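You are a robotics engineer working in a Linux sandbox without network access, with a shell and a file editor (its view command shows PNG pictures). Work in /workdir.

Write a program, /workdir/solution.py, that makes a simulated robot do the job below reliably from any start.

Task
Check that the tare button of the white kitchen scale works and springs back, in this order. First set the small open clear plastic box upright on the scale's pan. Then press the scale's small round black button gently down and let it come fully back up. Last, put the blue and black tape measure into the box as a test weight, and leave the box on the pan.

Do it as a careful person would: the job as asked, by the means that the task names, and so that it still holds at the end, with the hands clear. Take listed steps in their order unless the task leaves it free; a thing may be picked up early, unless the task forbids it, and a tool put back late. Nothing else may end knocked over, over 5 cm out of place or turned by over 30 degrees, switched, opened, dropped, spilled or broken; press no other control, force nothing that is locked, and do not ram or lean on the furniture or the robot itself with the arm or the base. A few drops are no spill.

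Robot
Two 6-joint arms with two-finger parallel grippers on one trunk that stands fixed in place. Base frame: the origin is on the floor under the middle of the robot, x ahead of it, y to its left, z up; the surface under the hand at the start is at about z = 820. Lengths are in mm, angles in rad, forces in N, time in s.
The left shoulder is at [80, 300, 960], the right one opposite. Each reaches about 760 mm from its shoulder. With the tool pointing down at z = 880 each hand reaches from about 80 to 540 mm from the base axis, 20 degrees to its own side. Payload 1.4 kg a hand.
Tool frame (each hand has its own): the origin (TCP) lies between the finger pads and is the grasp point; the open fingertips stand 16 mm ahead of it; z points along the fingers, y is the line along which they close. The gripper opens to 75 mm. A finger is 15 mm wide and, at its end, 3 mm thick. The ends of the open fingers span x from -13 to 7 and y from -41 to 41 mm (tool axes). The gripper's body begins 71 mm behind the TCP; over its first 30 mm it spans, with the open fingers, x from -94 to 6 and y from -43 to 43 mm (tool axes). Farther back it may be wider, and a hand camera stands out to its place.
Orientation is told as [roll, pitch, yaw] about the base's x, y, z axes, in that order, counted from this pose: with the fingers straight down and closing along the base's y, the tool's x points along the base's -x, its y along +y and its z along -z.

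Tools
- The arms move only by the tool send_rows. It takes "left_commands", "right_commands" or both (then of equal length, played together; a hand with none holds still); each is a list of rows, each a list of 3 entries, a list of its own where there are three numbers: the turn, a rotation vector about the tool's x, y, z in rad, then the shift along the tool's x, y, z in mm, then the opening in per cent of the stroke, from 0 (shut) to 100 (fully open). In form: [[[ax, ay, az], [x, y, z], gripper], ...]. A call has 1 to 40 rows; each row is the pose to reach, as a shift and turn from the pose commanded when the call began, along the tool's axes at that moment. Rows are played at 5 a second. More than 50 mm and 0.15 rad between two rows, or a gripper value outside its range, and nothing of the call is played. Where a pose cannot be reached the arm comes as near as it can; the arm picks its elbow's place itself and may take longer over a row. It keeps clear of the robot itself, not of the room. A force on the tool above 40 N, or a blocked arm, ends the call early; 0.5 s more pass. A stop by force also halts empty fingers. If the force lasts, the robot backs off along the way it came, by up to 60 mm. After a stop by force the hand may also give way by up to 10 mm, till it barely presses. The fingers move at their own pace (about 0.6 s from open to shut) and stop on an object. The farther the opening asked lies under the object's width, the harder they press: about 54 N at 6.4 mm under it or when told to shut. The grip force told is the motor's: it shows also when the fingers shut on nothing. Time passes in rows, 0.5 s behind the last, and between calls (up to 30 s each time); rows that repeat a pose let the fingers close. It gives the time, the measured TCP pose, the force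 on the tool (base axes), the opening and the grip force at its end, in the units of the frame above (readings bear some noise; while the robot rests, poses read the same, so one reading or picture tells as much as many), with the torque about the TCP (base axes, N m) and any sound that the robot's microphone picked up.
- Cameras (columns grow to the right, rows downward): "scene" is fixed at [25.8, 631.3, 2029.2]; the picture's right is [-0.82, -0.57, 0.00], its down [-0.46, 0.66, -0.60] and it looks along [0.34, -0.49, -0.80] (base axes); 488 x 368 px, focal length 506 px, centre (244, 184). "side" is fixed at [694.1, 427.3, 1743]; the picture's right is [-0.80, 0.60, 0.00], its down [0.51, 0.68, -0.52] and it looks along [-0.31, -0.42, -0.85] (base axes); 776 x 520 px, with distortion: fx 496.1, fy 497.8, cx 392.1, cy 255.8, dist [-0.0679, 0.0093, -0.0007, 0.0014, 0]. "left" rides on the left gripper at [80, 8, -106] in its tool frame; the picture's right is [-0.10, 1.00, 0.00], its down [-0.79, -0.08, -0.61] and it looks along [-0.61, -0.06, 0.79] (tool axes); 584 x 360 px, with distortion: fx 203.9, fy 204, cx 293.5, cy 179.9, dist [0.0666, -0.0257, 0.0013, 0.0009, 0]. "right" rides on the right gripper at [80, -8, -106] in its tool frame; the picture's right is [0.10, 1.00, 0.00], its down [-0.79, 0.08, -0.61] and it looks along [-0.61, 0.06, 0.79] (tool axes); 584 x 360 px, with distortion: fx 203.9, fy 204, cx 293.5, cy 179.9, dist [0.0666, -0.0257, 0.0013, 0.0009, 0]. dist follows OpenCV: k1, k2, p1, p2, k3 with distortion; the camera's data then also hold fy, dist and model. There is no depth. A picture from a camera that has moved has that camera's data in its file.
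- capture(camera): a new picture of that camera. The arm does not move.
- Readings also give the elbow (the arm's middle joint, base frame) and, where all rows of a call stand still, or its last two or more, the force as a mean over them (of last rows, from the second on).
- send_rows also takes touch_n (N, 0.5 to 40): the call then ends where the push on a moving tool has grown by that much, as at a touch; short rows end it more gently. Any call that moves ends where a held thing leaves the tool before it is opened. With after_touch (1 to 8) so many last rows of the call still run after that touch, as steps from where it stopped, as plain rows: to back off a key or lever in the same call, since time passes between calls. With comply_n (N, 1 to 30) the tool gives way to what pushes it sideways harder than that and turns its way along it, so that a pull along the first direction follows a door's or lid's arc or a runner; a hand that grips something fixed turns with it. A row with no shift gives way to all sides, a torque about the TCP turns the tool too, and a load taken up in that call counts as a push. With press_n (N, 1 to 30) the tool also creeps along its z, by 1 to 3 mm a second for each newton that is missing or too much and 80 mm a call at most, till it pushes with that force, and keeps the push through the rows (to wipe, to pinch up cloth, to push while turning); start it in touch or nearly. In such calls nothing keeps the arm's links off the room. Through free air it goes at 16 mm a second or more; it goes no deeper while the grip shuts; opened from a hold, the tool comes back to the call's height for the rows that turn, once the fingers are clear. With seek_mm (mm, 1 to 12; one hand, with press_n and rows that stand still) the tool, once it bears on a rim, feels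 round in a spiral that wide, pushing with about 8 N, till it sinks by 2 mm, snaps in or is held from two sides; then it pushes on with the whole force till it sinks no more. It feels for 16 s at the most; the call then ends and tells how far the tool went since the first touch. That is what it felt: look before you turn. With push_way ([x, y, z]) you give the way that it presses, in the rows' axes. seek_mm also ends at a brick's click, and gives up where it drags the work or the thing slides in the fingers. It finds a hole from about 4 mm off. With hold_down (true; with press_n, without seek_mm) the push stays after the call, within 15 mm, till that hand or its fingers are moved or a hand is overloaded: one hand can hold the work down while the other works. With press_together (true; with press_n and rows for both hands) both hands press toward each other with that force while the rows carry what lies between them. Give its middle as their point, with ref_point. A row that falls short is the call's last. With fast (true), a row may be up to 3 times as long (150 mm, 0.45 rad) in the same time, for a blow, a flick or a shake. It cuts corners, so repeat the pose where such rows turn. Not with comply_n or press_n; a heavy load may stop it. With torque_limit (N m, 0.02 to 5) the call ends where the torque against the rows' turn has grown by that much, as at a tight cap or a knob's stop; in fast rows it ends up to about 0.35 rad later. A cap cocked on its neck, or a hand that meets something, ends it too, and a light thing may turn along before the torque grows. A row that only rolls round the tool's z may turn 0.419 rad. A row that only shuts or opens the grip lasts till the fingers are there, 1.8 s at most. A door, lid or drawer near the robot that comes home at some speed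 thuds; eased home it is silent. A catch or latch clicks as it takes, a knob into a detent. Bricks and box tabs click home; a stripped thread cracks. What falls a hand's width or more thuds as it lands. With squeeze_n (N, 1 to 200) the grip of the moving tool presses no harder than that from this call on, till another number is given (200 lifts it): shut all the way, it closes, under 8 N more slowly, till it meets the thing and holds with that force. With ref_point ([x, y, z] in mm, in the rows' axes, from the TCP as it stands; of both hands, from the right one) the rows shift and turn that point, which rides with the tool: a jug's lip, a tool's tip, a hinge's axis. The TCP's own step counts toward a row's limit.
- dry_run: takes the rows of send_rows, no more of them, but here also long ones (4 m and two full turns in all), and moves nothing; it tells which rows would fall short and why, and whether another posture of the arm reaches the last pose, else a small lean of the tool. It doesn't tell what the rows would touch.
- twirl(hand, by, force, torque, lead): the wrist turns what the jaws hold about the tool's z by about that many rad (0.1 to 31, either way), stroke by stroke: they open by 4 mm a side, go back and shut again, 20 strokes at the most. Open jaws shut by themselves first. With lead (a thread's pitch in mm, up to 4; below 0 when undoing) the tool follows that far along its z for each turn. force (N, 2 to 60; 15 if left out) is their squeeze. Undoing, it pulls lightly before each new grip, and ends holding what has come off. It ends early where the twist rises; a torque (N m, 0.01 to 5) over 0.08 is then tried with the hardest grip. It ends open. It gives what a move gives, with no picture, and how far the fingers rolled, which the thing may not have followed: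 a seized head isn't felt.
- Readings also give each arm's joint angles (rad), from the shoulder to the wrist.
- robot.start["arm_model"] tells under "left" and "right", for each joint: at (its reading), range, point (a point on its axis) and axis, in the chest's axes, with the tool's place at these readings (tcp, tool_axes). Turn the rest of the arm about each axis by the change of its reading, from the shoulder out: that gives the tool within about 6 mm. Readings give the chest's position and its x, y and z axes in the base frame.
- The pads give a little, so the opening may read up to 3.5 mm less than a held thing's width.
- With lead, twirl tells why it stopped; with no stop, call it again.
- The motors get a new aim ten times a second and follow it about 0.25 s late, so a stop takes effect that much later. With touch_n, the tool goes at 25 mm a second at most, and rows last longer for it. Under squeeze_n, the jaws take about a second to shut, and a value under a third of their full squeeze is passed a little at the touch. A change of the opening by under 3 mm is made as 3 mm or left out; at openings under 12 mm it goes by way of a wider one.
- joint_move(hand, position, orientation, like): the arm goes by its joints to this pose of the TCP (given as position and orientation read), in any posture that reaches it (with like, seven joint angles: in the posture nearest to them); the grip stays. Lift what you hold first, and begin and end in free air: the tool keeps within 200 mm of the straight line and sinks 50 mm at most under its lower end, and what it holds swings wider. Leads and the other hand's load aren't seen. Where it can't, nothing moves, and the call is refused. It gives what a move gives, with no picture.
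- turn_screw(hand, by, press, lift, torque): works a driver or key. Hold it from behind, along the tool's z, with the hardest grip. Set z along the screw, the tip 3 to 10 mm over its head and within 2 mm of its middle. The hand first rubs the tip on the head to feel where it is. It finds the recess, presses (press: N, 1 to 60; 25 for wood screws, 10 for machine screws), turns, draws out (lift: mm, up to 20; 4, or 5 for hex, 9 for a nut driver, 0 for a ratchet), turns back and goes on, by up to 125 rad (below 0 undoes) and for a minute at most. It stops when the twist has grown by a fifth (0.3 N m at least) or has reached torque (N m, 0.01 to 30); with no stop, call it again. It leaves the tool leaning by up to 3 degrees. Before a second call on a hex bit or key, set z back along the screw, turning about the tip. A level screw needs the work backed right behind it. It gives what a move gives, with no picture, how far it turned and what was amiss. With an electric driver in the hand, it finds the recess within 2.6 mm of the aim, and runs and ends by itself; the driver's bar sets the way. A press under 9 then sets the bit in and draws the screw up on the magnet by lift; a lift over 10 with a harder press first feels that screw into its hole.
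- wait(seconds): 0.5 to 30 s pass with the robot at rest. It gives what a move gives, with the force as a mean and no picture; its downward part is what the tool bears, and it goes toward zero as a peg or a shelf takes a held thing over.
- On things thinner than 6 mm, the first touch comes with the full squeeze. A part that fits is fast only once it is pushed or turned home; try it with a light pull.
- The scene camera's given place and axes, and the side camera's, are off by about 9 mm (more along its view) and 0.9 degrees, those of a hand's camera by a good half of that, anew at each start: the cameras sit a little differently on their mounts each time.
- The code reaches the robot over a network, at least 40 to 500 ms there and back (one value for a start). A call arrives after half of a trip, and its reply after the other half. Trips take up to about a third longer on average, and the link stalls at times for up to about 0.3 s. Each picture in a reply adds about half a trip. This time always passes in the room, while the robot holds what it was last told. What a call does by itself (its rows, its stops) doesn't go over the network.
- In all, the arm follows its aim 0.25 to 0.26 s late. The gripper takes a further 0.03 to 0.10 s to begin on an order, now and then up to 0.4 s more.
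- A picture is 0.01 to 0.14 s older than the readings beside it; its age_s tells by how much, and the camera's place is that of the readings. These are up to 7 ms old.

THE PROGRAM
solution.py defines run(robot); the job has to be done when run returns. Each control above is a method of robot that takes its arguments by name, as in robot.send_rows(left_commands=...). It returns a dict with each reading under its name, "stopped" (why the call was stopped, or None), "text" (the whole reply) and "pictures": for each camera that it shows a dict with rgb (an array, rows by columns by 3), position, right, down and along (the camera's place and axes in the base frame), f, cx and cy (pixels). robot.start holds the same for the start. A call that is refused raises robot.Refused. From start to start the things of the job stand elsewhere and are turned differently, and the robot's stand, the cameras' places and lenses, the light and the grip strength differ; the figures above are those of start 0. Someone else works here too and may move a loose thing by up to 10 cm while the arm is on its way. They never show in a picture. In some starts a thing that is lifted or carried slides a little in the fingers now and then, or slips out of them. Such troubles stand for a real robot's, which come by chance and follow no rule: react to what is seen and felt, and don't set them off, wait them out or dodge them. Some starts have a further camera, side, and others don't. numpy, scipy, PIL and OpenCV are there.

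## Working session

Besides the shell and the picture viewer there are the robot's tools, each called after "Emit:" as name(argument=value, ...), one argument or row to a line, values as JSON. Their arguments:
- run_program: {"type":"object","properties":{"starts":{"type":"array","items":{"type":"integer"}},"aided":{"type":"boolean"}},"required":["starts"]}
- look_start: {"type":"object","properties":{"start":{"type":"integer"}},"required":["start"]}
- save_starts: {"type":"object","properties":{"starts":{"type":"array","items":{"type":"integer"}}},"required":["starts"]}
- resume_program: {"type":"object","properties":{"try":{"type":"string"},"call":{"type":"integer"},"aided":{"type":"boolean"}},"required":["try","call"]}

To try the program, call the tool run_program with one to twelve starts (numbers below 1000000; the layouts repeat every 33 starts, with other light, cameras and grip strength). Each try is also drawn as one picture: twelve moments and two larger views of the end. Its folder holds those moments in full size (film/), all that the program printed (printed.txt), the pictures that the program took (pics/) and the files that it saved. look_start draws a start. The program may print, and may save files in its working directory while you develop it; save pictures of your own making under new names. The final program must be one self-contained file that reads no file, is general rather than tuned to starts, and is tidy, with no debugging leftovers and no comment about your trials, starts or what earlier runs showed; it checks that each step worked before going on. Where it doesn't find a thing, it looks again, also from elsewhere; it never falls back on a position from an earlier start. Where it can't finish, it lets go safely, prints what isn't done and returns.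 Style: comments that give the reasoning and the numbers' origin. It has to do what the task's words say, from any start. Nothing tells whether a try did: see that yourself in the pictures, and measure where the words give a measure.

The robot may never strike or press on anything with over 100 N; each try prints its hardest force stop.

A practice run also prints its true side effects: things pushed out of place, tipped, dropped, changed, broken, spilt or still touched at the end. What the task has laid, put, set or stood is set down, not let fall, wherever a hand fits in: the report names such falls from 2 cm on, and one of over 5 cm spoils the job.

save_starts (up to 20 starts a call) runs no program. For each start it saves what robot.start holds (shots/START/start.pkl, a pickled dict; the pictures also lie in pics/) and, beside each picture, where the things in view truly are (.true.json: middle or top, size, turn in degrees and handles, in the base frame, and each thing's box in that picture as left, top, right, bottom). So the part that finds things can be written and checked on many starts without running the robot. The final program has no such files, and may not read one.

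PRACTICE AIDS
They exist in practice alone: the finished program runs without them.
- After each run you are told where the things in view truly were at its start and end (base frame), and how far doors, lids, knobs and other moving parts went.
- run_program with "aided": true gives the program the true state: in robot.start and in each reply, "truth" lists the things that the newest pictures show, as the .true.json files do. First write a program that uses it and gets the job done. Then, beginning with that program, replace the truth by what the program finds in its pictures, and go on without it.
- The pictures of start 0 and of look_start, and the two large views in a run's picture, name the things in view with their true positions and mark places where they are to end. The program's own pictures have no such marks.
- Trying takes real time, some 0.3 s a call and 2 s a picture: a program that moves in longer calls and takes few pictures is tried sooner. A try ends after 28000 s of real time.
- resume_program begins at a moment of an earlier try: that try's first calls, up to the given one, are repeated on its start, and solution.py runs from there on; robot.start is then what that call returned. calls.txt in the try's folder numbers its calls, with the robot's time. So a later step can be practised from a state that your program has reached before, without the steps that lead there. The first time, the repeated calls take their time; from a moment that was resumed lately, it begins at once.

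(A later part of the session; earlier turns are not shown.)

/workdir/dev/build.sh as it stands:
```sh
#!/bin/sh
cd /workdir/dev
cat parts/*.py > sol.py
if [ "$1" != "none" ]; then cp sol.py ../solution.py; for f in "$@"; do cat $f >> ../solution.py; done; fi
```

```bash
cd /workdir/dev; cat parts/50_plans.py parts/60_rig.py parts/65_load.py
```

```text
# ---------------------------------------------------------------- plans
# Pointing straight down a hand reaches some 450 mm from its shoulder, and each
# 10 degrees of tilt add 45 mm. So grips and placings are chosen by search, by a
# cost in which 1 stands for "noticeably worse".

CLUTTER = 150.0   # what stands about on the top is lower than this
PASS = 18.0       # empty fingertips pass this far above a thing
CARRY_GAP = 28.0  # the arm may sag by a centimetre, and a thing slide by a little more
RISE = 75.0       # room to go straight up from a grip: the deepest one, and PASS, and a way in
TILTS = deg(np.arange(-10, 66, 5))

# aimed and held are tool poses in the thing's frame, before and after the fingers shut.
# The openings are those on the way in, as read while it holds, and just enough to come free.
Grips = collections.namedtuple("Grips", "aimed held cost way_in width let_go")
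Plan = collections.namedtuple("Plan", "cost hand grips tool held goal")
NO_PLAN = Plan(np.inf, *[None] * 5)


def reach_cost(hand, tools, rise):
    """Cost of standing at tool poses and of going straight up from them."""
    room = np.minimum(*(joint_room(inverse(hand, shift(0, 0, z) @ tools)) for z in (-5, rise)))
    return tight_cost(room, 0.05, 0.35)


def tight_cost(room, least, ample):
    return np.where(room > least, 2 * (np.maximum(ample - room, 0) / (ample - least)) ** 2, np.inf)


def overhang_cost(points, edge):
    """Cost of low parts of the hand that reach out past x = edge, where other things may stand."""
    return (np.minimum(points[..., 0] - edge, TABLE + CLUTTER - points[..., 2]).max(-1).clip(0) / 25) ** 2


def cheapest(cost, count):
    """Indices of the lowest finite costs."""
    return np.unravel_index(np.argsort(cost, axis=None)[:min(np.isfinite(cost).sum(), count)], cost.shape)


def top_of(thing, T):
    return apply(T, POINTS[thing])[..., 2].max(-1)


def above(tool, height):
    """The tool raised until its fingertips are at this height."""
    return shift(0, 0, height - apply(tool, finger(1, 0))[:, 2].min()) @ tool


def hover(tool):
    """A little higher and drawn back, so that the hand's camera has the place in full view."""
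    return shift(*(15 * UP - 75 * tool[:3, 2] * [1, 1, 0])) @ tool


def box_grips():
    """Pinches of a wall, square to its slope. Deep ones outlast a slide in the fingers."""
    wall, along, flip, tilt, depth = grid(np.arange(4), np.linspace(-1, 1, 5), [0, np.pi], TILTS, [16, 26])
    axis = 1 - wall % 2
    z = BOX_HEIGHT - depth
    out = np.choose(axis, box_wall(z)[:2])
    slope = np.arctan2((BOX_TOP - BOX_FOOT)[axis], BOX_HEIGHT)
    # A tilted finger lies across the wall from its tip, 16 mm ahead of the TCP, to where it passes the rim.
    run = (depth + 14) * np.tan(tilt)
    straight = (BOX_TOP - BOX_TOP[2])[1 - axis] - 10 - np.abs(run) / 2
    x = along * straight.clip(0) + np.cos(flip) * (run / 2 - 11 * np.tan(tilt))
    grips = turn(2, wall * np.pi / 2) @ shift(x, out, z) @ turn(0, -slope) @ turn(2, flip) @ pointing(tilt)
    cost = 0.3 * (1 - axis) + 0.3 * along ** 2 + ((tilt - deg(25)) / deg(35)) ** 2 + (26 - depth) / 10
    return Grips(grips, grips, cost, 50, 6, 26)


def standing_grips():
    """Grips of both faces, with the tips near the hub. Fingers that come in askew right the case between them."""
    flip, tilt, side, deeper = grid([0, np.pi], TILTS, deg(np.arange(-30, 31, 10)), [0, 8])
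    at = shift(*TAPE_HUB) @ turn(2, flip)
    held = at @ shift(0, 0, 30 - deeper - 16 * np.cos(tilt)) @ pointing(tilt)
    cost = (side / deg(14)) ** 2 + ((tilt - deg(20)) / deg(40)) ** 2 + (8 - deeper) / 16
    return Grips(at @ turn(0, side) @ inv(at) @ held, held, cost, STROKE, 32, 42)


def lying_grips():
    """Grips across the hub of a tape measure that has toppled, with the tips 9 mm over what it lies on."""
    quarter, tilt = grid(np.arange(4), TILTS)
    held = inv(LYING) @ placed(0, 0, 9 - TAPE_HALF + 16 * np.cos(tilt), quarter * np.pi / 2) @ pointing(tilt)
    return Grips(held, held, ((tilt - deg(10)) / deg(30)) ** 2, STROKE, 66, STROKE)


GRIPS = {"box": box_grips(), "standing": standing_grips(), "lying": lying_grips()}


def stance(thing, T):
    return "box" if thing == "box" else "standing" if lean_of(T) < deg(45) else "lying"


def box_goals(things):
    """The box on the pan, turned any way, and off its middle only where the arm needs it.

    The cost includes that of then bringing the tape measure into it.
    """
    pan = things["scale"] @ shift(*PAN)
    yaws = deg(np.arange(0, 180, 10))
    x, y, flip, k = grid([0, -10], [-10, 0, 10], [0, np.pi], np.arange(len(yaws)))
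    cost = (x ** 2 + y ** 2) / 10 ** 2
    if "tape" in things:
        cost += np.array([min(plan_move("tape", {**things, "box": pan @ turn(2, a)}).cost, 40) for a in yaws])[k]
    return pan @ placed(x, y, 0, flip + yaws[k]), cost


def standing_goals(things):
    """The tape measure in the box, about in line with it. Set on a corner it rocks onto its foot."""
    x, flip, skew, pitch = grid([-30, -15, 0, 15, 30], [0, np.pi], deg([-12, -6, 0, 6, 12]), deg([-16, -8, 0, 8, 16]))
    goals = things["box"] @ resting("tape", placed(x, 0, 0, flip + skew) @ turn(1, pitch), BOX_FLOOR)
    room = gap("box", things["box"], apply(goals, POINTS["tape"])).min(-1)
    return goals, (x / 25) ** 2 + (skew / deg(12)) ** 2 + (pitch / deg(7)) ** 2 + tight_cost(room, 1, 10)


def lying_goals(things):
    """Lying, it fills the width of the box's floor, so the fingers go in along the box."""
    x, quarter, roll = grid([-15, 0, 15], np.arange(4), deg([-16, -8, 0, 8, 16]))
    goals = things["box"] @ resting("tape", shift(x, 0, 0) @ turn(0, roll) @ turn(2, quarter * np.pi / 2) @ LYING, BOX_FLOOR)
    return goals, (x / 25) ** 2 + (roll / deg(12)) ** 2


GOALS = {"box": box_goals, "standing": standing_goals, "lying": lying_goals}


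def plan_move(thing, things):
    """The cheapest way to take a thing and bring it to its place."""
    at = things[thing]
    grips, goals = GRIPS[stance(thing, at)], GOALS[stance(thing, at)](things)
    tools = at @ grips.aimed
    points = apply(tools, hand_points(grips.way_in))
    cost = (grips.cost + tight_cost(clearance(points, others(things, thing)), 5, 22)
            + tight_cost(gap(thing, at, points).min(-1), 2, 8)
            + overhang_cost(points, apply(at, POINTS[thing])[:, 0].max()))
    return min((plan_placing(thing, things, hand, grips, cost + reach_cost(hand, tools, RISE), goals) for hand in HANDS),
               key=lambda plan: plan.cost)


def plan_placing(thing, things, hand, grips, cost, goals):
    """The cheapest pair of one of the grips, at these costs, and one of the goals."""
    usable, = cheapest(cost, 120)
    goals, goal_cost = (part[np.isfinite(goals[1])] for part in goals)
    puts = goals @ grips.held[usable, None]
    spin = np.arccos(np.clip((goals[:, :3, :3] * things[thing][:3, :3]).sum((1, 2)) / 2 - 0.5, -1, 1))
    rise = RISE if thing == "box" else BOX_HEIGHT + CARRY_GAP
    cost = cost[usable, None] + goal_cost + (spin / deg(120)) ** 2 + reach_cost(hand, puts, rise)
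    i, j = cheapest(cost, 500)
    room = clearance(apply(puts[i, j], hand_points(grips.let_go)), others(things, thing))
    cost = cost[i, j] + tight_cost(room, 0, 20 if thing == "box" else 7)
    for k in cheapest(cost, 20)[0]:
        grip = usable[i[k]]
        plan = Plan(cost[k], hand, grips, things[thing] @ grips.aimed[grip], grips.held[grip], goals[j[k]])
        joints = inverse(hand, carry_way(thing, things, plan) @ plan.held)
        if joint_room(joints).min() > 0 and np.abs(np.diff(joints, axis=0)).max(initial=0) < 1:
            return plan
    return NO_PLAN


def carry_way(thing, things, plan):
    """The thing's poses, 20 mm apart, from above its place to above its goal, no higher than is needed.

    Other things stand behind the scale, so it is first drawn in to the goal's
    distance, and turned only then.
    """
    start = plan.tool @ inv(plan.held)
    a, b = start[:3, 3], plan.goal[:3, 3]
    corner = np.array([min(a[0], b[0]), a[1], a[2]])
    way = [pose(start[:3, :3], p) for p in np.linspace(a, corner, int((a[0] - corner[0]) / 20) + 1)]
    spin = six(inv(start) @ plan.goal) * [0, 0, 0, 1, 1, 1]
    steps = int(max(np.linalg.norm(b - corner) / 20, np.linalg.norm(spin) / 0.1)) + 1
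    way += [pose((start @ nudge(spin * s))[:3, :3], corner + (b - corner) * s) for s in np.linspace(0, 1, steps + 1)[1:]]
    way = within_reach(plan.hand, np.array(way) @ plan.held) @ inv(plan.held)
    points = apply(way, POINTS[thing]) * [1, 1, 0]
    floor = np.full(len(way), TABLE)
    for name, T in others(things, thing).items():
        near = gap(name, T, points + UP * (middle(name, T)[2] - 5)).min(-1) < 30
        floor[near] = np.maximum(floor[near], top_of(name, T))
    # It rises in good time, by 20 mm a step, and stays up.
    index = np.arange(len(way))
    floor = (floor - 20 * (index - index[:, None]).clip(0)).max(1)
    return resting(thing, way, floor + CARRY_GAP)


def within_reach(hand, tools):
    """Tilts each tool outward about its TCP, as far as the elbow needs it."""
    out = tools[:, :3, 3] - shoulder(hand)
    at = placed(*tools[:, :3, 3].T, np.arctan2(out[:, 1], out[:, 0]))
    tilted = at @ turn(1, -deg(np.arange(30)))[:, None] @ inv(at) @ tools
    bent = inverse(hand, tilted)[..., 2] > FOREARM_BEND + 0.25
    return tilted[bent.argmax(0), np.arange(len(tools))]


FINGERTIP = np.array([5.0, 0.0, 15.5])  # the corner of the shut fingers that is lowest when they are tilted


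def plan_press(things):
    """The hand and its pose with the fingertip on the button, well clear of the box."""
    button = apply(things["scale"], BUTTON[None])[0]
    swing, tilt = grid(deg(np.arange(-45, 46, 15)), TILTS)
    options = []
    for hand in HANDS:
        to = button - shoulder(hand)
        tools = placed(*button, np.arctan2(to[1], to[0]) + swing) @ pointing(tilt) @ shift(*-FINGERTIP)
        cost = (reach_cost(hand, tools, RISE) + ((tilt - deg(20)) / deg(25)) ** 2 + (swing / deg(45)) ** 2
                + tight_cost(clearance(apply(tools, hand_points(0)), others(things, "scale")), 8, 20))
        options.append(NO_PLAN._replace(cost=cost.min(), hand=hand, tool=tools[cost.argmin()]))
    return min(options, key=lambda plan: plan.cost)


# ---------------------------------------------------------------- moving and looking
# All poses and postures outside this class are true ones, in the calibrated frame.

PARKED = np.array([-0.9, 0.0, 1.63, 1.28, np.pi / 2, 0.0])  # high and swung out, clear of the top
BRISK, STEADY, SLOW = 30.0, 18.0, 6.0                        # mm a row
MAX_ROWS = 40


class Rig:
    def __init__(self, robot):
        self.robot, self.now = robot, robot.start
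        self.first = {name: View(name, picture) for name, picture in robot.start["pictures"].items()}
        self.fixed = [name for name in self.first if name not in HANDS]
        self.cal = Calibration({name: inv(read_pose(self.now, name)) @ view.given if name in HANDS else view.given
                                for name, view in self.first.items()})
        self.opening = dict.fromkeys(HANDS, STROKE)  # as ordered

    def joints(self, hand):
        return inverse(hand, read_pose(self.now, hand))

    def posture(self, hand):
        return self.joints(hand) + self.cal.offsets(hand)

    def tool(self, hand):
        return forward(hand, self.posture(hand))

    def width(self, hand):
        return self.now[hand + "_gripper_width"]

    def send(self, hand, steps, **options):
        """Plays rows of six numbers, shift first. Any early stop is a setback."""
        rows = [[step[3:].tolist(), step[:3].tolist(), 100 * self.opening[hand] / STROKE] for step in steps]
        try:
            self.now = self.robot.send_rows(**{hand + "_commands": rows}, **options)
        except self.robot.Refused as reason:
            raise Setback(f"a move of the {hand} arm was refused: {reason}") from reason
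        if self.now["stopped"]:
            raise Setback(f"the {hand} arm stopped: {self.now['stopped']}")

    def edge(self, hand, step):
        """Shifts the pose commanded by a small step in the base frame, and rests there to feel the force."""
        row = np.r_[self.tool(hand)[:3, :3].T @ step, 0, 0, 0]
        self.send(hand, [row / 2] + [row] * 4)

    def follow(self, hand, postures, pace):
        """Goes through postures at an even pace, easing in and out.

        Rows count from the pose commanded, and are reckoned from the pose read.
        So the lag that the soft joints have now is made up for, and a move that
        turns back on the last one ends short of its goal, not beyond it.
        """
        corners = np.vstack([self.posture(hand), postures]) - self.cal.offsets(hand)
        path = np.vstack([np.linspace(a, b, 10, endpoint=False) for a, b in zip(corners, corners[1:])] + [corners[-1:]])
        tools = forward(hand, path)
        steps = six(inv(tools[:-1]) @ tools[1:])
        # A turn of 1 rad counts as 270 mm, which keeps a brisk row under 0.15 rad.
        length = np.r_[0, np.maximum(np.linalg.norm(steps[:, :3], axis=1), 270 * np.linalg.norm(steps[:, 3:], axis=1)).cumsum()]
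        gains = np.r_[0.3, 0.6, np.ones(max(int(length[-1] / pace), 0)), 0.6, 0.3]
        marks = np.r_[gains.cumsum() / gains.sum(), 1] * length[-1]
        aims = forward(hand, np.transpose([np.interp(marks, length, joint) for joint in path.T]))
        for part in np.array_split(aims, -(-len(aims) // MAX_ROWS)):
            self.send(hand, six(inv(read_pose(self.now, hand)) @ part))

    def straight(self, hand, goal, pace):
        here = self.tool(hand)
        self.follow(hand, inverse(hand, between(here, goal, np.linspace(0, 1, int(apart(here, goal) / 15) + 2)[1:])), pace)

    def settle(self, hand, goal, tolerance=2.0):
        """Makes up for the joints' friction."""
        for _ in range(3):
            if apart(self.tool(hand), goal) > tolerance:
                self.straight(hand, goal, SLOW)

    def lift(self, hand, height):
        """Goes straight up, if the TCP is lower than this. Friction swallows up to 30 mm of the first move."""
        goal = shift(0, 0, height - self.tool(hand)[2, 3]) @ self.tool(hand)
        for _ in range(4):
            if self.tool(hand)[2, 3] < height - 6:
                self.straight(hand, goal, 1.5 * SLOW)

    def lower(self, hand, goal):
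        """Goes down to a goal by short moves until it is there or something bears it. Gives the height left.

        The arm yields by 2 to 6 mm for each newton, so a touch shows less in the
        force than in moves that fall short. What they have wound up is taken
        back, or the hand would dive as soon as it lets go.
        """
        behind, slack = 0.0, 50.0  # at first the joints' friction has to be overcome
        for _ in range(25):
            here = self.tool(hand)
            if here[2, 3] < goal[2, 3] + 2 or behind > slack:
                break
            aim, = between(here, goal, [min(1, 14 / apart(here, goal))])
            self.straight(hand, aim, SLOW)
            asked, made = here[2, 3] - aim[2, 3], here[2, 3] - self.tool(hand)[2, 3]
            behind, slack = (0.0, 14.0) if made > max(0.7 * asked, 5) else (behind + asked - made, slack)
        left = self.tool(hand)[2, 3] - goal[2, 3]
        if behind > 4:
            self.edge(hand, 0.7 * min(behind, 35) * UP)
        return left

    def travel(self, hand, goal, opening=STROKE):
        """Takes the empty hand to a posture, lifted at the shoulder over all that stands on the top."""
        way = np.linspace(self.posture(hand), goal, 16)
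        lifted = way - np.arange(0, 0.6, 0.02)[:, None, None] * np.eye(6)[1]
        high = apply(forward(hand, lifted), hand_points(STROKE))[..., 2].min(-1) > TABLE + CLUTTER - 5
        self.opening[hand] = opening
        self.follow(hand, np.vstack([lifted[high.argmax(0), np.arange(len(way))], goal]), BRISK)

    def park(self, hand):
        if np.abs(self.joints(hand) - PARKED).max() > 0.1:
            self.travel(hand, PARKED + self.cal.offsets(hand))

    def grip(self, hand, opening, **options):
        self.opening[hand] = opening
        self.send(hand, np.zeros((5, 6)), **options)

    def look(self, name):
        view = View(name, self.robot.capture(camera=name)["pictures"][name])
        view.joints = self.joints(name) if name in HANDS else None
        view.T = self.cal.camera(view)
        parts = [arm_parts(hand, self.posture(hand), self.width(hand))[:3 if hand == name else None] for hand in HANDS]
        view.hide(parts[0] + parts[1], 5)
        return view

    def viewpoint(self, hand, points, before, variety):
        """A posture from which the hand's camera sees the points large and whole.

        variety is the worth of being unlike the postures before.
        """
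        to = points.mean(0) - shoulder(hand)
        swing, short, z, tilt, side, roll = grid(deg([-24, -12, 0, 12, 24]), np.arange(60, 300, 45), [165, 195, 235],
                                                 deg(np.arange(0, 45, 10)), deg([-22, 0, 22]), deg(np.arange(-90, 91, 30)))
        out = np.maximum(np.hypot(to[0], to[1]) - short, 260)
        tools = (placed(*shoulder(hand)[:2], TABLE, np.arctan2(to[1], to[0]) + swing) @ shift(out, 0, z)
                 @ pointing(tilt, side) @ turn(2, roll))
        postures = inverse(hand, tools)
        usable = (joint_room(postures) > 0.12) & (apply(tools, hand_points(STROKE)[::3])[..., 2].min(-1) > TABLE + CLUTTER - 5)
        postures, cameras = postures[usable], tools[usable] @ self.cal.mount(hand)
        lens = self.first[hand]
        lens.hide(arm_parts(hand, inverse(hand, read_pose(self.robot.start, hand)), STROKE)[:3], 5)
        room = cv2.distanceTransform(lens.free.astype(np.uint8), cv2.DIST_L2, 3)
        seen = sample(np.minimum(room, 30) / 30, lens.pixels(apply(inv(cameras), points)))
        ray = cameras[:, :3, 3] - points.mean(0)
        distance = np.linalg.norm(ray, axis=1)
        score = 4 * seen.mean(1) + seen.min(1) + 1.5 * ray[:, 2] / distance - distance / 250
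        if before:
            unlike = np.linalg.norm((postures[:, None] - before) * [2, 1, 1, 1, 2, 0.8], axis=-1).min(1)
            score += variety * np.minimum(unlike, 1.5)
        return postures[score.argmax()]


class Load:
    """A thing in a hand, watched for sliding."""

    def __init__(self, rig, thing, plan):
        self.rig, self.thing, self.plan, self.hand = rig, thing, plan, plan.hand
        self.held = plan.held
        self.width = rig.width(self.hand)

    def pose(self):
        return self.rig.tool(self.hand) @ inv(self.held)

    def gone(self):
        return self.rig.width(self.hand) < 0.7 * self.plan.grips.width

    def loose(self):
        """Whether only the fingertips still hold it, or it hangs askew."""
        T, tool = self.pose(), self.rig.tool(self.hand)
        planned = self.plan.tool @ inv(self.plan.held)
        top = middle(self.thing, T)[2] + top_of(self.thing, planned) - middle(self.thing, planned)[2]
        turned = np.linalg.norm(six(inv(self.held) @ self.plan.held)[3:])
        return above(tool, top)[2, 3] - tool[2, 3] < 14 or turned > deg(12)

    def watch(self):
        """Follows a slide, where the fingers felt one or the picture clearly shows one."""
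        if self.gone():
            raise Setback(f"the {self.thing} slipped out of the fingers")
        views, T, width = [self.rig.look(self.hand)], self.pose(), self.rig.width(self.hand)
        tcp = shift(*self.rig.tool(self.hand)[:3, 3])
        swing = 0.06 if self.thing == "box" else 0.02  # a pinched wall can pivot, a gripped case hardly
        same = refine(self.thing, views, T, [2, 2, 2, 0.015, 0.015, 0.015], tcp)
        slid = max((refine(self.thing, views, shift(0, 0, -down) @ T, [3, 3, 7, swing, swing, 0.02], tcp) for down in (9, 28)),
                   key=lambda T: agreement(self.thing, views, T))
        margin = 0.0 if abs(width - self.width) > 0.4 else 0.08
        if agreement(self.thing, views, slid) > agreement(self.thing, views, same) + margin:
            self.held = inv(slid) @ self.rig.tool(self.hand)
        self.width = width

    def carry(self, poses):
        """Takes it through a few poses, and makes up for the arm's sag."""
        self.rig.follow(self.hand, inverse(self.hand, poses @ self.held), STEADY)
        self.rig.lift(self.hand, (poses[-1] @ self.held)[2, 3])
        self.watch()

    def set_down(self, goal):
        """Lowers it until it rests. It may have slid less than it seemed, so the first grip sets the depth."""
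        put = goal @ self.held
        slid = max(put[2, 3] - (goal @ self.plan.held)[2, 3], 0)
        return self.rig.lower(self.hand, shift(0, 0, -slid - 3) @ put) < slid + 25

    def let_go(self, height):
        """Opens the fingers and draws them straight up to this height."""
        self.rig.grip(self.hand, self.plan.grips.let_go)
        self.rig.lift(self.hand, above(self.rig.tool(self.hand), height)[2, 3])
```

```bash
cd /workdir/dev; cat parts/70_job.py; cat log.py trouble.py data.py
```

```text
# ---------------------------------------------------------------- the job

SQUEEZE = {"box": 35, "tape": 50}  # N: the thin wall gets less than the solid case
ON_PAN = 22.0                      # this far off the pan's middle, nine tenths of the box's floor are still on it
STEPS = 16                         # three are needed; the rest are for setbacks


class Job:
    def __init__(self, robot):
        self.rig = Rig(robot)
        self.things = {}    # poses as last seen, or as expected
        self.known = set()  # seen from close by, and not touched since
        self.doubted = {}   # where each thing was expected when it last seemed to have been moved
        self.wide = []      # pictures of the whole top
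        self.clicks = 0
        self.tared = False

    # ---- looking

    def use(self, hand):
        """Only one hand at a time is over the top."""
        for other in HANDS:
            if other != hand:
                self.rig.park(other)

    def look_at(self, hand, points, before=(), variety=0.7):
        self.use(hand)
        self.rig.travel(hand, self.rig.viewpoint(hand, points, [view.joints for view in before], variety))
        return self.rig.look(hand)

    def fixed_views(self):
        return [self.rig.look(name) for name in self.rig.fixed]

    def survey(self):
        """New pictures of the whole top: each hand's of its half, from new places, and the fixed cameras'."""
        views = []
        for hand, y in itertools.product(HANDS, (400, 230, 60)):
            patch = block((450, 700), (-SIDE[hand] * y - 90, -SIDE[hand] * y + 90), [TABLE])
            views.append(self.look_at(hand, patch, [view for view in self.wide + views if view.name == hand]))
        self.use(None)
        return views + self.fixed_views()

    def calibrate(self):
        """Finds the scale, and from seven unlike pictures of it with each hand, where the hands truly are."""
        rig, cal = self.rig, self.rig.cal
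        for hand in HANDS:  # the hands start low: up first, then aside
            rig.lift(hand, rig.tool(hand)[2, 3] + 70)
        self.use(None)
        self.wide = self.fixed_views()
        self.search_scale(self.wide)
        for hand in HANDS:
            views, misses = [], 0
            while len(cal.views(hand)) < 7:
                if len(views) == 16:
                    raise GiveUp(f"the {hand} hand's camera does not show the scale")
                views.append(self.look_at(hand, apply(cal.scales[-1], POINTS["scale"]), views, 1.5))
                fit = match_scale(views[-1], cal.scales[-1], deg(4 if cal.views(hand) else 9))
                misses = 0 if fit else misses + 1
                if fit:
                    cal.add(views[-1], fit)
                elif misses % 3 == 0:
                    self.use(None)
                    self.search_scale(self.fixed_views())
            self.wide += views
        self.things["scale"] = cal.scales[-1]

    def search_scale(self, views):
        """Starts the calibration anew from where these pictures, or else new ones, show the scale."""
        for _ in range(3):
            fits = [(view, fit) for view in views if (fit := search_scale(view))]
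            for count, (view, fit) in enumerate(fits):
                self.rig.cal.add(view, fit, moved=count == 0)
            if fits:
                return
            views = self.wide = self.survey()
        raise GiveUp("the scale is not to be seen")

    def follow_scale(self, views):
        """Notes where the scale stands if it has been moved, and tells whether it has."""
        scale = self.things["scale"]
        for view in views:
            fit = match_scale(view, scale, deg(2)) or search_scale(view, around(scale, 130))
            if fit:
                seen = standing_scale(view, fit)
                if apart(seen, scale) < 10 and abs(wrap(yaw_of(seen) - yaw_of(scale))) < deg(4):
                    return False
                self.things["scale"] = seen
                return True
        return False

    def inspect(self, thing, T):
        """Takes pairs of close pictures until one shows the thing where it was aimed at."""
        views = []
        for _ in range(3):
            hand = "left" if T[1, 3] > 0 else "right"
            for _ in range(2):
                views.append(self.look_at(hand, apply(T, POINTS[thing]), [view for view in views if view.name == hand]))
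            if apart(T, self.things["scale"]) < 150:
                self.follow_scale(views[-2:])
            found = locate(thing, views[-2:], around(T, 130), self.things)[0]
            if agreement(thing, views[-2:], found) < CHANCE + 0.1:
                break
            if recognised(thing, views[-2:], found) and np.linalg.norm(middle(thing, found) - middle(thing, T)) < 50:
                self.things[thing] = found
                return True
            T = found
        return False

    def find(self, thing):
        """Looks where the thing is expected, then wherever pictures of the whole top suggest it."""
        expected = self.things.pop(thing, None)
        if expected is not None and self.inspect(thing, expected):
            return
        for attempt in range(3):
            if attempt or expected is not None:
                self.wide = self.survey()
            tried = []
            for guess in locate(thing, self.wide, WORK_AREA, self.things)[:3]:
                if all(apart(guess, T) > 60 for T in tried) and self.inspect(thing, guess):
                    return
                tried.append(guess)
        raise GiveUp(f"the {thing} is not to be seen")

    def check(self, thing, hand):
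        """Makes sure that nobody has moved a thing while the hand was on its way.

        An alarm that close pictures have since proved false is not raised again.
        """
        T, views = self.things[thing], [self.rig.look(hand)]
        if thing == "scale":
            moved = self.follow_scale(self.fixed_views())
        elif thing in self.doubted and apart(self.doubted[thing], T) < 8:
            moved = False
        else:
            moved = shifted(thing, views + self.fixed_views(), T)
        if moved:
            self.doubted[thing] = T
            raise Setback(f"the {thing} seems to have been moved")

    # ---- handling

    def take(self, thing, plan):
        rig, hand = self.rig, plan.hand
        over = above(plan.tool, top_of(thing, self.things[thing]) + PASS)
        self.use(hand)
        rig.travel(hand, inverse(hand, hover(over)), plan.grips.way_in)
        self.check(thing, hand)
        rig.straight(hand, over, STEADY)
        rig.settle(hand, over, 5)
        self.check(thing, hand)
        if rig.lower(hand, plan.tool) > 8:
            raise Setback(f"something is in the fingers' way to the {thing}")
        rig.settle(hand, plan.tool, 3)
        rig.grip(hand, 0, squeeze_n=SQUEEZE[thing])
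        if not 0.7 * plan.grips.width < rig.width(hand) < plan.grips.width + 6:
            rig.grip(hand, plan.grips.way_in)
            raise Setback(f"the fingers did not shut on the {thing}")
        return Load(rig, thing, plan)

    def move(self, thing):
        """Takes a thing to its place, 40 mm at a time: one that has slipped must not be dragged along."""
        plan = plan_move(thing, self.things)
        if plan is NO_PLAN:
            raise GiveUp(f"no hand can bring the {thing} to its place")
        way = carry_way(thing, self.things, plan)
        pieces, passed = np.split(way, np.arange(1, len(way), 2)), []
        load = self.take(thing, plan)
        self.known -= {thing, "box"}
        try:
            for piece in pieces:
                passed.append(piece)
                load.carry(piece)
                # Past half way, going on is the shorter way for a loose tape measure.
                if load.loose() and (thing == "box" or len(passed) < len(pieces) / 2):
                    raise Setback(f"the {thing} has slid to the fingertips")
            self.rig.settle(plan.hand, way[-1] @ load.held, 3)
            self.check("scale" if thing == "box" else "box", plan.hand)
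            if not load.set_down(plan.goal):
                raise Setback(f"something is in the {thing}'s way down")
        except Setback:
            self.put_back(load, passed)
            raise
        finally:
            self.things[thing] = landed(thing, load.pose(), self.things)
            load.let_go(max(top_of(name, T) for name, T in self.things.items()) + PASS)

    def put_back(self, load, passed):
        """Sets a load down without harm: back where it came from, or a loose box right where it is."""
        if load.gone():
            return
        if load.thing == "box" and load.loose():
            points = apply(load.pose(), POINTS["box"])
            drop = (points[:, 2] - ground(points, others(self.things, "box"))).min()
            load.set_down(shift(0, 0, -drop) @ load.pose())
            return
        self.rig.lift(load.hand, (passed[-1][-1] @ load.held)[2, 3])
        for piece in reversed(passed):
            load.carry(piece[::-1])
        load.set_down(self.things[load.thing])

    def press(self):
        """Presses the button with the shut fingers and lets it come up. The scale tares as it does."""
        rig, plan = self.rig, plan_press(self.things)
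        if plan.cost == np.inf:
            raise GiveUp("no hand can get at the button")
        hand, waiting = plan.hand, hover(shift(0, 0, 50) @ plan.tool)
        self.use(hand)
        rig.travel(hand, inverse(hand, waiting), 0)
        self.check("box", hand)
        view = rig.look(hand)
        fit = match_scale(view, self.things["scale"], deg(3))
        if self.follow_scale([view]) or not fit:
            raise Setback("the scale is not where it was")
        # The button is only 18 mm wide: aim at it as this camera sees it from here.
        button = apply(view.T @ inv(fit[0]), BUTTON[None])[0]
        tool = shift(*button - apply(plan.tool, FINGERTIP[None])[0]) @ plan.tool
        rig.straight(hand, shift(0, 0, 25) @ tool, STEADY)
        rig.straight(hand, shift(0, 0, 9) @ tool, SLOW / 2)
        rig.settle(hand, shift(0, 0, 9) @ tool, 1.5)
        self.clicks += self.push(hand, button)
        rig.lift(hand, tool[2, 3] + 30)
        rig.straight(hand, waiting, STEADY)
        view = rig.look(hand)
        fit = match_scale(view, self.things["scale"], deg(3))
        if fit and shows_zero(view, fit[0]):
            print("The tare button sprang back, and the display shows zero.")
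        elif self.clicks >= 2:
            print("The tare button clicks, but the display is not seen to show zero.")
        else:
            raise Setback("the display does not show zero")
        self.tared = True

    def push(self, hand, button):
        """Edges down until the button is at the end of its travel; tells whether it clicked.

        Each step of 2 mm adds under 1 N. The click comes half way down, and the
        rest of the way takes up to 3 N more.
        """
        rig, enough, clicked = self.rig, None, False
        for _ in range(45):
            off = button - apply(rig.tool(hand), FINGERTIP[None])[0]
            rig.edge(hand, np.r_[np.clip(off[:2] - np.clip(off[:2], -1.5, 1.5), -1.5, 1.5), -2.0])
            force = rig.now[hand + "_mean force"][2]
            if not clicked and "click" in rig.now.get("heard", ""):
                enough, clicked = force + 3.0, True
            elif enough is None and off[2] > -3:
                enough = force + 12.0  # far more than such a button needs, yet gentle
            if enough is not None and force > enough or off[2] > 8:
                break
        return clicked

    # ---- the order of things

    def off_pan(self):
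        """How far the box is from the pan's middle; without end if it does not stand level on the scale."""
        box = inv(self.things["scale"]) @ self.things["box"]
        level = lean_of(box) < deg(4) and abs(box[2, 3] - PAN[2]) < 5
        return np.linalg.norm(box[:2, 3] - PAN[:2]) if level else np.inf

    def filled(self):
        x, y, z = apply(inv(self.things["box"]), middle("tape", self.things["tape"])[None])[0]
        return rounded(x, y, *BOX_FOOT) < 0 and z < BOX_HEIGHT

    def step(self):
        """Does what is due next, by what is seen; tells whether the job is done."""
        for thing in ("box", "tape"):
            if thing not in self.known:
                self.find(thing)
                self.known.add(thing)
        if self.filled() and self.tared and self.off_pan() < 2 * ON_PAN:
            return True
        if self.off_pan() > ON_PAN or plan_move("tape", self.things) is NO_PLAN:
            self.tared &= self.filled()  # an empty box that is set down anew is tared anew
            self.move("box")
        elif not self.tared:
            self.press()
        else:
            self.move("tape")
        return False

    def back_off(self):
        """Takes any low hand straight up, clear of the box on the scale."""
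        for hand in HANDS:
            self.rig.lift(hand, above(self.rig.tool(hand), TABLE + PAN[2] + BOX_HEIGHT + PASS)[2, 3])

    def work(self):
        self.calibrate()
        for _ in range(STEPS):
            try:
                if self.step():
                    return
            except Setback as reason:
                print(f"Looking again, because {reason}.")
                self.known.clear()
                self.back_off()
        raise GiveUp("too many attempts have failed")

    def undone(self):
        placed_well = "box" in self.things and self.off_pan() < 2 * ON_PAN
        steps = {"the box is not on the pan": placed_well, "the button has not been pressed": self.tared,
                 "the tape measure is not in the box": {"box", "tape"} <= self.known and self.filled()}
        return "; ".join(text for text, done in steps.items() if not done)


def run(robot):
    job = Job(robot)
    try:
        job.work()
        print("Done: the box is on the pan, tared, with the tape measure in it.")
    except (GiveUp, Setback) as reason:
        print(f"Not finished, because {reason}: {job.undone()}.")
    try:
        job.back_off()
        job.use(None)
    except Setback as reason:
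        print(f"The hands are not parked, because {reason}.")


# ======== DEV: logging
import pickle as _pickle, sys as _sys, time as _time, traceback as _tb
np.set_printoptions(precision=1, suppress=True, linewidth=200)
LOG = {"views": [], "notes": [], "moves": []}
TRUTH = {}
NAMES = {"box": "small lidded box", "tape": "tape measure", "scale": "kitchen scale", "button": "kitchen scale tare button"}
def note(*a):
    LOG["notes"].append(" ".join(str(x) for x in a))
def _stack():
    f, out = _sys._getframe(2), []
    while f and len(out) < 6:
        out.append(f.f_code.co_name); f = f.f_back
    return out
class _Proxy:
    def __init__(s, robot): s._r = robot; s.start = robot.start; s.Refused = robot.Refused; s.cap = None; s.n = 0; s._see(robot.start)
    def _see(s, r):
        for t in r.get("truth") or []: TRUTH[t["name"]] = t
    def __getattr__(s, k):
        def call(**kw):
            r = getattr(s._r, k)(**kw); s._see(r); s.n += 1
            if k == "capture": s.cap = r
            else: LOG["moves"].append((s.n, k, kw, {a: b for a, b in r.items() if a not in ("pictures", "truth")}, _stack()))
            return r
        return call
_look = Rig.look
def _look2(self, name):
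    v = _look(self, name); r = self.robot.cap
    v.id = len(LOG["views"])
    LOG["views"].append(dict(name=name, pic={k: (cv2.imencode(".png", x)[1] if k == "rgb" else x) for k, x in r["pictures"][name].items()}, call=self.robot.n,
        now={a: b for a, b in self.now.items() if a not in ("pictures", "truth")}, truth=r.get("truth"), T=v.T, free=np.packbits(v.free > .5), joints=v.joints, stack=_stack(),
        scale=self.cal.scales[-1] if self.cal.scales else None, tools={h: self.tool(h) for h in HANDS}, opening=dict(self.opening)))
    return v
Rig.look = _look2
JOB = []
_init = Job.__init__
def _init2(self, robot): _init(self, robot); JOB.append(self)
Job.__init__ = _init2
_run = run
def run(robot):
    t0 = _time.process_time()
    try: _run(_Proxy(robot))
    except Exception: print(_tb.format_exc()[-900:])
    cal = JOB[0].rig.cal
    LOG.update(error=cal.error, nominal=cal.nominal, scales=cal.scales, things=JOB[0].things, cpu=_time.process_time() - t0, start={a: b for a, b in robot.start.items() if a != "pictures"})
    _pickle.dump(LOG, open("log.pkl", "wb")); open("notes.txt", "w").write("\n".join(LOG["notes"]))

# notes on what the job does
def _tr(thing):
    t = TRUTH.get(NAMES[thing])
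    return "-" if not t else f"{np.array(t['centre'])} yaw {t['yaw']} tilt {t.get('tilt')}"
def _p(thing, T): return f"{middle(thing, T)} yaw {np.degrees(yaw_of(T)):.0f} lean {np.degrees(lean_of(T)):.0f}"
def _wrap(cls, name, after=None):
    f = getattr(cls, name)
    def g(self, *a, **k):
        rig = self if cls is Rig else self.rig
        head = f"[{rig.robot.n} t{rig.now['t']:.0f} v{len(LOG['views'])}] {name} {[x for x in a if isinstance(x, str)]}"
        try: r = f(self, *a, **k)
        except Exception as e:
            note(head, "RAISED", repr(e)); raise
        note(head, after(self, r, *a) if after else r)
        return r
    setattr(cls, name, g)
_wrap(Job, "calibrate", lambda s, r: f"scale {_p('scale', s.things['scale'])} true {_tr('scale')}")
_wrap(Job, "survey", lambda s, r: "")
_wrap(Job, "inspect", lambda s, r, th, T: f"{r} {_p(th, s.things[th]) if r else ''} true {_tr(th)}")
_wrap(Job, "check", lambda s, r, th, h: f"true {_tr(th)}")
_wrap(Job, "take", lambda s, r, th, p: f"cost {p.cost:.1f} {p.hand} width {r.width} off {s.rig.tool(p.hand)[:3, 3] - p.tool[:3, 3]}")
_wrap(Job, "move", lambda s, r, th: f"{_p(th, s.things[th])}")
_wrap(Job, "put_back"); _wrap(Job, "press"); _wrap(Job, "push")
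_wrap(Rig, "lower", lambda s, r, h, g: f"left {r:.1f}")
_wrap(Load, "watch", lambda s, r: f"w {s.width} {_p(s.thing, s.pose())} dz {s.held[2, 3] - s.plan.held[2, 3]:.1f} loose {s.loose()} true {_tr(s.thing)}")
_wrap(Load, "set_down")

# ======== DEV: let go on purpose, to practise the recovery. start = 33 * 100 * mode + layout (+ 33 * n)
import os as _os
_N = int(_os.getcwd().split("start")[-1]); _MODE = _N // 3300; _DONE = []
STEPS = 9
_watch = Load.watch
def _watch2(self):
    rig, job = self.rig, JOB[0]
    if not _DONE:
        m, S = middle(self.thing, self.pose()), job.things["scale"]
        side = abs(m[1] - S[1, 3]); fire = False
        if self.thing == "tape":
            x, y, _ = apply(inv(job.things["box"]), m[None])[0]; rim = rounded(x, y, *BOX_TOP)
            if _MODE == 1:   # topple it on the table
                T = rig.tool(self.hand); at = shift(*m); ax = self.pose()[:3, 0]
                rig.straight(self.hand, at @ nudge(np.r_[0, 0, 8, ax * deg(38) * -np.sign(np.cross(ax, self.pose()[:3, 2])[2] + 1e-9)]) @ inv(at) @ T, SLOW); fire = True
            if _MODE == 2: fire = rim < 75    # beside the box
            if _MODE == 3: fire = rim < 45    # at the box's wall
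            if _MODE == 4: fire = rim < 15    # on the rim
        else:
            if _MODE == 5: fire = side < 190  # on the table
            if _MODE == 6: fire = side < 130  # on the scale's edge
            if _MODE == 7: fire = side < 80
        if fire:
            _DONE.append(1); note("TROUBLE", _MODE, m)
            rig.grip(self.hand, 60 if self.thing == "tape" else 25); rig.grip(self.hand, 0)
    return _watch(self)
Load.watch = _watch2

# ======== DEV: after the trouble only take pictures
def _press(self): self.tared = True
Job.press = _press
_step = Job.step
def _step2(self):
    if not _DONE: return _step(self)
    self.use(None); self.fixed_views()
    t = TRUTH[NAMES["tape"]]; T = placed(*t["centre"][:2], TABLE + 5, 0.0)
    note("DATA", len(LOG["views"]), t)
    for hand in ("left", "right") if T[1, 3] < 150 else ("left", "left"):
        views = []
        for k in range(4): views.append(self.look_at(hand, apply(shift(*np.random.normal(0, 12, 2), 0) @ T, POINTS["tape"]), views))
    raise SystemError("data")
Job.step = _step2
_tb.format_exc = lambda: "data taken"
```

```bash
cd /workdir/dev; cat logs.py common.py fallen.py mv.py t11.py; ls /workdir /workdir/runs | head -100; free -m; df -h /workdir
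```

```text
from common import *; from sol import *
import time,sys,glob,json,os
np.set_printoptions(precision=1,suppress=True,linewidth=200)
NAMES = {"box": "small lidded box", "tape": "tape measure", "scale": "kitchen scale", "button": "kitchen scale tare button"}
def log(run): return pickle.load(open(f'/workdir/runs/{run}/log.pkl','rb'))
def runs(*pats): return sorted((os.path.basename(os.path.dirname(p)) for pat in pats for p in glob.glob(f'/workdir/runs/{pat}/log.pkl')),key=lambda r:(r[:3],int(r.split('start')[1].split('_')[0])))
def calof(L):
    c=Calibration(L['nominal']); c.error=L['error']; c.scales=L['scales']; return c
def view(L,k,final=True):
    r=L['views'][k]; p=dict(r['pic']); p['rgb']=cv2.imdecode(p['rgb'],1); v=View(r['name'],p); v.joints=r['joints']; v.T=calof(L).camera(v) if final else r['T']
    v.free=np.unpackbits(r['free'])[:v.grey.size].reshape(v.grey.shape).astype(np.float32); v.id=k; v.rec=r; return v
def truth_at(L,k):
    d={}
    for r in [L['start']]+L['views'][:k+1]:
        for t in r.get('truth') or []: d[t['name']]=t
    return d
def true_pose(L,k,thing):
    d=truth_at(L,k); s=d[NAMES['scale']]; t=d[NAMES[thing]]
    D=L['scales'][-1]@inv(placed(*s['centre'][:2],TABLE,deg(s['yaw']+90)))
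    return D@placed(*t['centre'][:2],t['centre'][2]-{'box':30.5,'tape':33.3}[thing],deg(t['yaw'])),t['tilt']
import pickle, json, glob, os, numpy as np, cv2
def starts():
    return sorted(int(os.path.basename(os.path.dirname(p))) for p in glob.glob('/workdir/shots/*/start.pkl'))
def load(i): return pickle.load(open(f'/workdir/shots/{i}/start.pkl','rb'))
def truth(i):
    d={}
    for p in glob.glob(f'/workdir/shots/{i}/pics/*.true.json'):
        for t in json.load(open(p))['things']:
            d.setdefault(t['name'],t)
    return d
def montage(ims,cols,labels=None):
    h=max(i.shape[0] for i in ims); w=max(i.shape[1] for i in ims)
    rows=(len(ims)+cols-1)//cols
    M=np.zeros((rows*h,cols*w,3),np.uint8)
    for k,i in enumerate(ims):
        if i.ndim==2: i=np.dstack([i]*3)
        r,c=divmod(k,cols); M[r*h:r*h+i.shape[0],c*w:c*w+i.shape[1]]=i
        if labels: cv2.putText(M,str(labels[k]),(c*w+3,r*h+16),0,0.55,(255,255,0),2)
    return M
def save(p,rgb): cv2.imwrite(p,rgb[...,::-1] if rgb.ndim==3 else rgb)
from logs import *
import ast
def cases():
    out=[]
    for r in runs('015*','016*'):
        L=log(r); N=[n for n in L['notes'] if n.startswith('DATA')]
        if not N: continue
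        k=int(N[0].split()[1]); t=ast.literal_eval(N[0].split(' ',2)[2])
        if t['centre'][2]<800: continue
        out.append((r,L,k,t))
    return out
if __name__=='__main__':
    ims=[];lab=[]
    for r,L,k,t in cases():
        print(r,k,{a:t[a] for a in('centre','size','yaw','tilt') if a in t})
        G=true_pose(L,k,'tape')[0]
        for j in (k,k+1,k+5):
            v=view(L,j); u,w=v.project(middle('tape',G)[None])[0].astype(int)
            im=cv2.copyMakeBorder(v.rgb,60,60,60,60,0)[w+10:w+110,u+10:u+110]; ims.append(cv2.resize((255*(im/255.)**0.7).astype(np.uint8),None,fx=2,fy=2,interpolation=cv2.INTER_CUBIC)); lab.append(r[9:])
    save('m0.png',montage(ims,6,lab))
from logs import *
r,a,b=sys.argv[1],int(sys.argv[2]),int(sys.argv[3])
L=log(r); cal=calof(L)
for n,k,kw,res,st in L['moves']:
    if a<=n<=b:
        h='left' if 'left_commands' in kw else 'right'; rows=kw[h+'_commands']
        T=forward(h,inverse(h,read_pose(res,h))+cal.offsets(h))
        print(n,f"t{res['t']:.1f}",'/'.join(st[1:4]),len(rows),'cmd',T[:3,:3]@np.array(rows[-1][1]),'at',T[:3,3],'F',np.array(res.get(h+'_mean force',res[h+'_force'])),'w',res[h+'_gripper_width'],res[h+'_grip_force'],res.get('heard',''),res['stopped'] or '')
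from common import *; from sol import *
import time,sys,glob,json
np.set_printoptions(precision=1,suppress=True,linewidth=200)
def world(i):
    t=truth(i); p=t['kitchen scale pan']['top']
    return {'scale':placed(p[0]-18,p[1],TABLE,0.),'box':placed(*t['small lidded box']['centre'][:2],TABLE,deg(t['small lidded box']['yaw'])),'tape':placed(*t['tape measure']['centre'][:2],TABLE,deg(t['tape measure']['yaw']))}
def clutter(i):
    C={}
    for p in glob.glob(f'/workdir/shots/{i}/pics/*.true.json'):
        for t in json.load(open(p))['things']:
            if t['name'] in('thread cone','wide funnel','glass storage jar','lid'): C[(t['name'],*t['centre'][:2])]=(t['centre'][:2],t['size'][0]/2,t['foot_top_z'][1])
    return C
def cgap(P,C):
    P=P.reshape(-1,3); return (999,"") if not C else min((float(np.hypot(np.maximum(np.hypot(*(P[:,:2]-c).T)-r,0),np.maximum(P[:,2]-z,0)).min().round()),k[0][:4]) for k,(c,r,z) in C.items())
def tl(T): return round(float(np.degrees(np.arccos(-T[2,2]))))

def show(th,W,C):
    p=plan_move(th,W)
    if p.hand is None: return None,f'{th} NO PLAN'
    way=carry_way(th,W,p); put=p.goal@p.held; ref=W['scale']@shift(*PAN) if th=='box' else W['box']
    return p,f"{th} {p.cost:.1f} {p.hand[0]} tilt {tl(p.tool)}/{tl(put)} side {np.degrees(np.arcsin(p.tool[2,1])):.0f} at {p.held[:2,3].round()} yaw {np.degrees(wrap(yaw_of(p.goal),np.pi)):.0f} spin {np.degrees(wrap(yaw_of(p.goal)-yaw_of(W[th]))):.0f} off {(inv(ref)@p.goal)[:2,3].round()} gap {cgap(apply(way,POINTS[th]),C)[0]:.0f} {cgap(apply(np.concatenate([way@p.held,[p.tool,put]]),hand_points(p.grips.way_in)),C)[0]:.0f} n{len(way)}"
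if __name__=='__main__':
  for i in starts()[:31]:
    W=world(i); C=clutter(i); t0=time.time()
    p,s=show('box',W,C)
    if p: W['box']=p.goal; s+=' | '+show('tape',W,C)[1]
    print(i,s,f'{time.time()-t0:.1f}')
/workdir:
dev
pics
runs
shots
solution.py
start0

/workdir/runs:
003_start0
004_start0
004_start1
004_start2
004_start5
005_start0
005_start1
005_start2
006_start10
006_start11
006_start12
006_start13
006_start14
006_start3
006_start4
006_start5
006_start6
006_start7
006_start8
006_start9
007_start15
007_start17
007_start18
007_start19
007_start20
007_start21
007_start22
007_start23
007_start24
007_start25
007_start26
007_start27
008_start15
009_start26
010_start0
010_start5
011_start13
011_start15
011_start17
011_start24
011_start26
011_start4
012_start29
012_start30
012_start31
012_start32
012_start34
012_start35
012_start36
012_start39
012_start40
012_start41
012_start42
012_start43
013_start39
014_start13206
014_start13220
014_start13222
014_start3300
014_start3305
014_start3309
014_start6601
014_start6612
014_start9907
014_start9911
015_start13206
015_start13222
015_start13232
015_start3305
015_start6601
015_start6619
015_start9907
015_start9911
015_start9920
015_start9925
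               total        used        free      shared  buff/cache   available
Mem:            3984         320        3492          13         395        3664
Swap:              0           0           0
Filesystem      Size  Used Avail Use% Mounted on
/dev/vda        252G  3.3G   78G   4% /
```

```bash
cd /workdir/dev; ./build.sh; wc -l ../solution.py; python -c "import ast;ast.parse(open('/workdir/solution.py').read())"
```

```text
1565 ../solution.py
```

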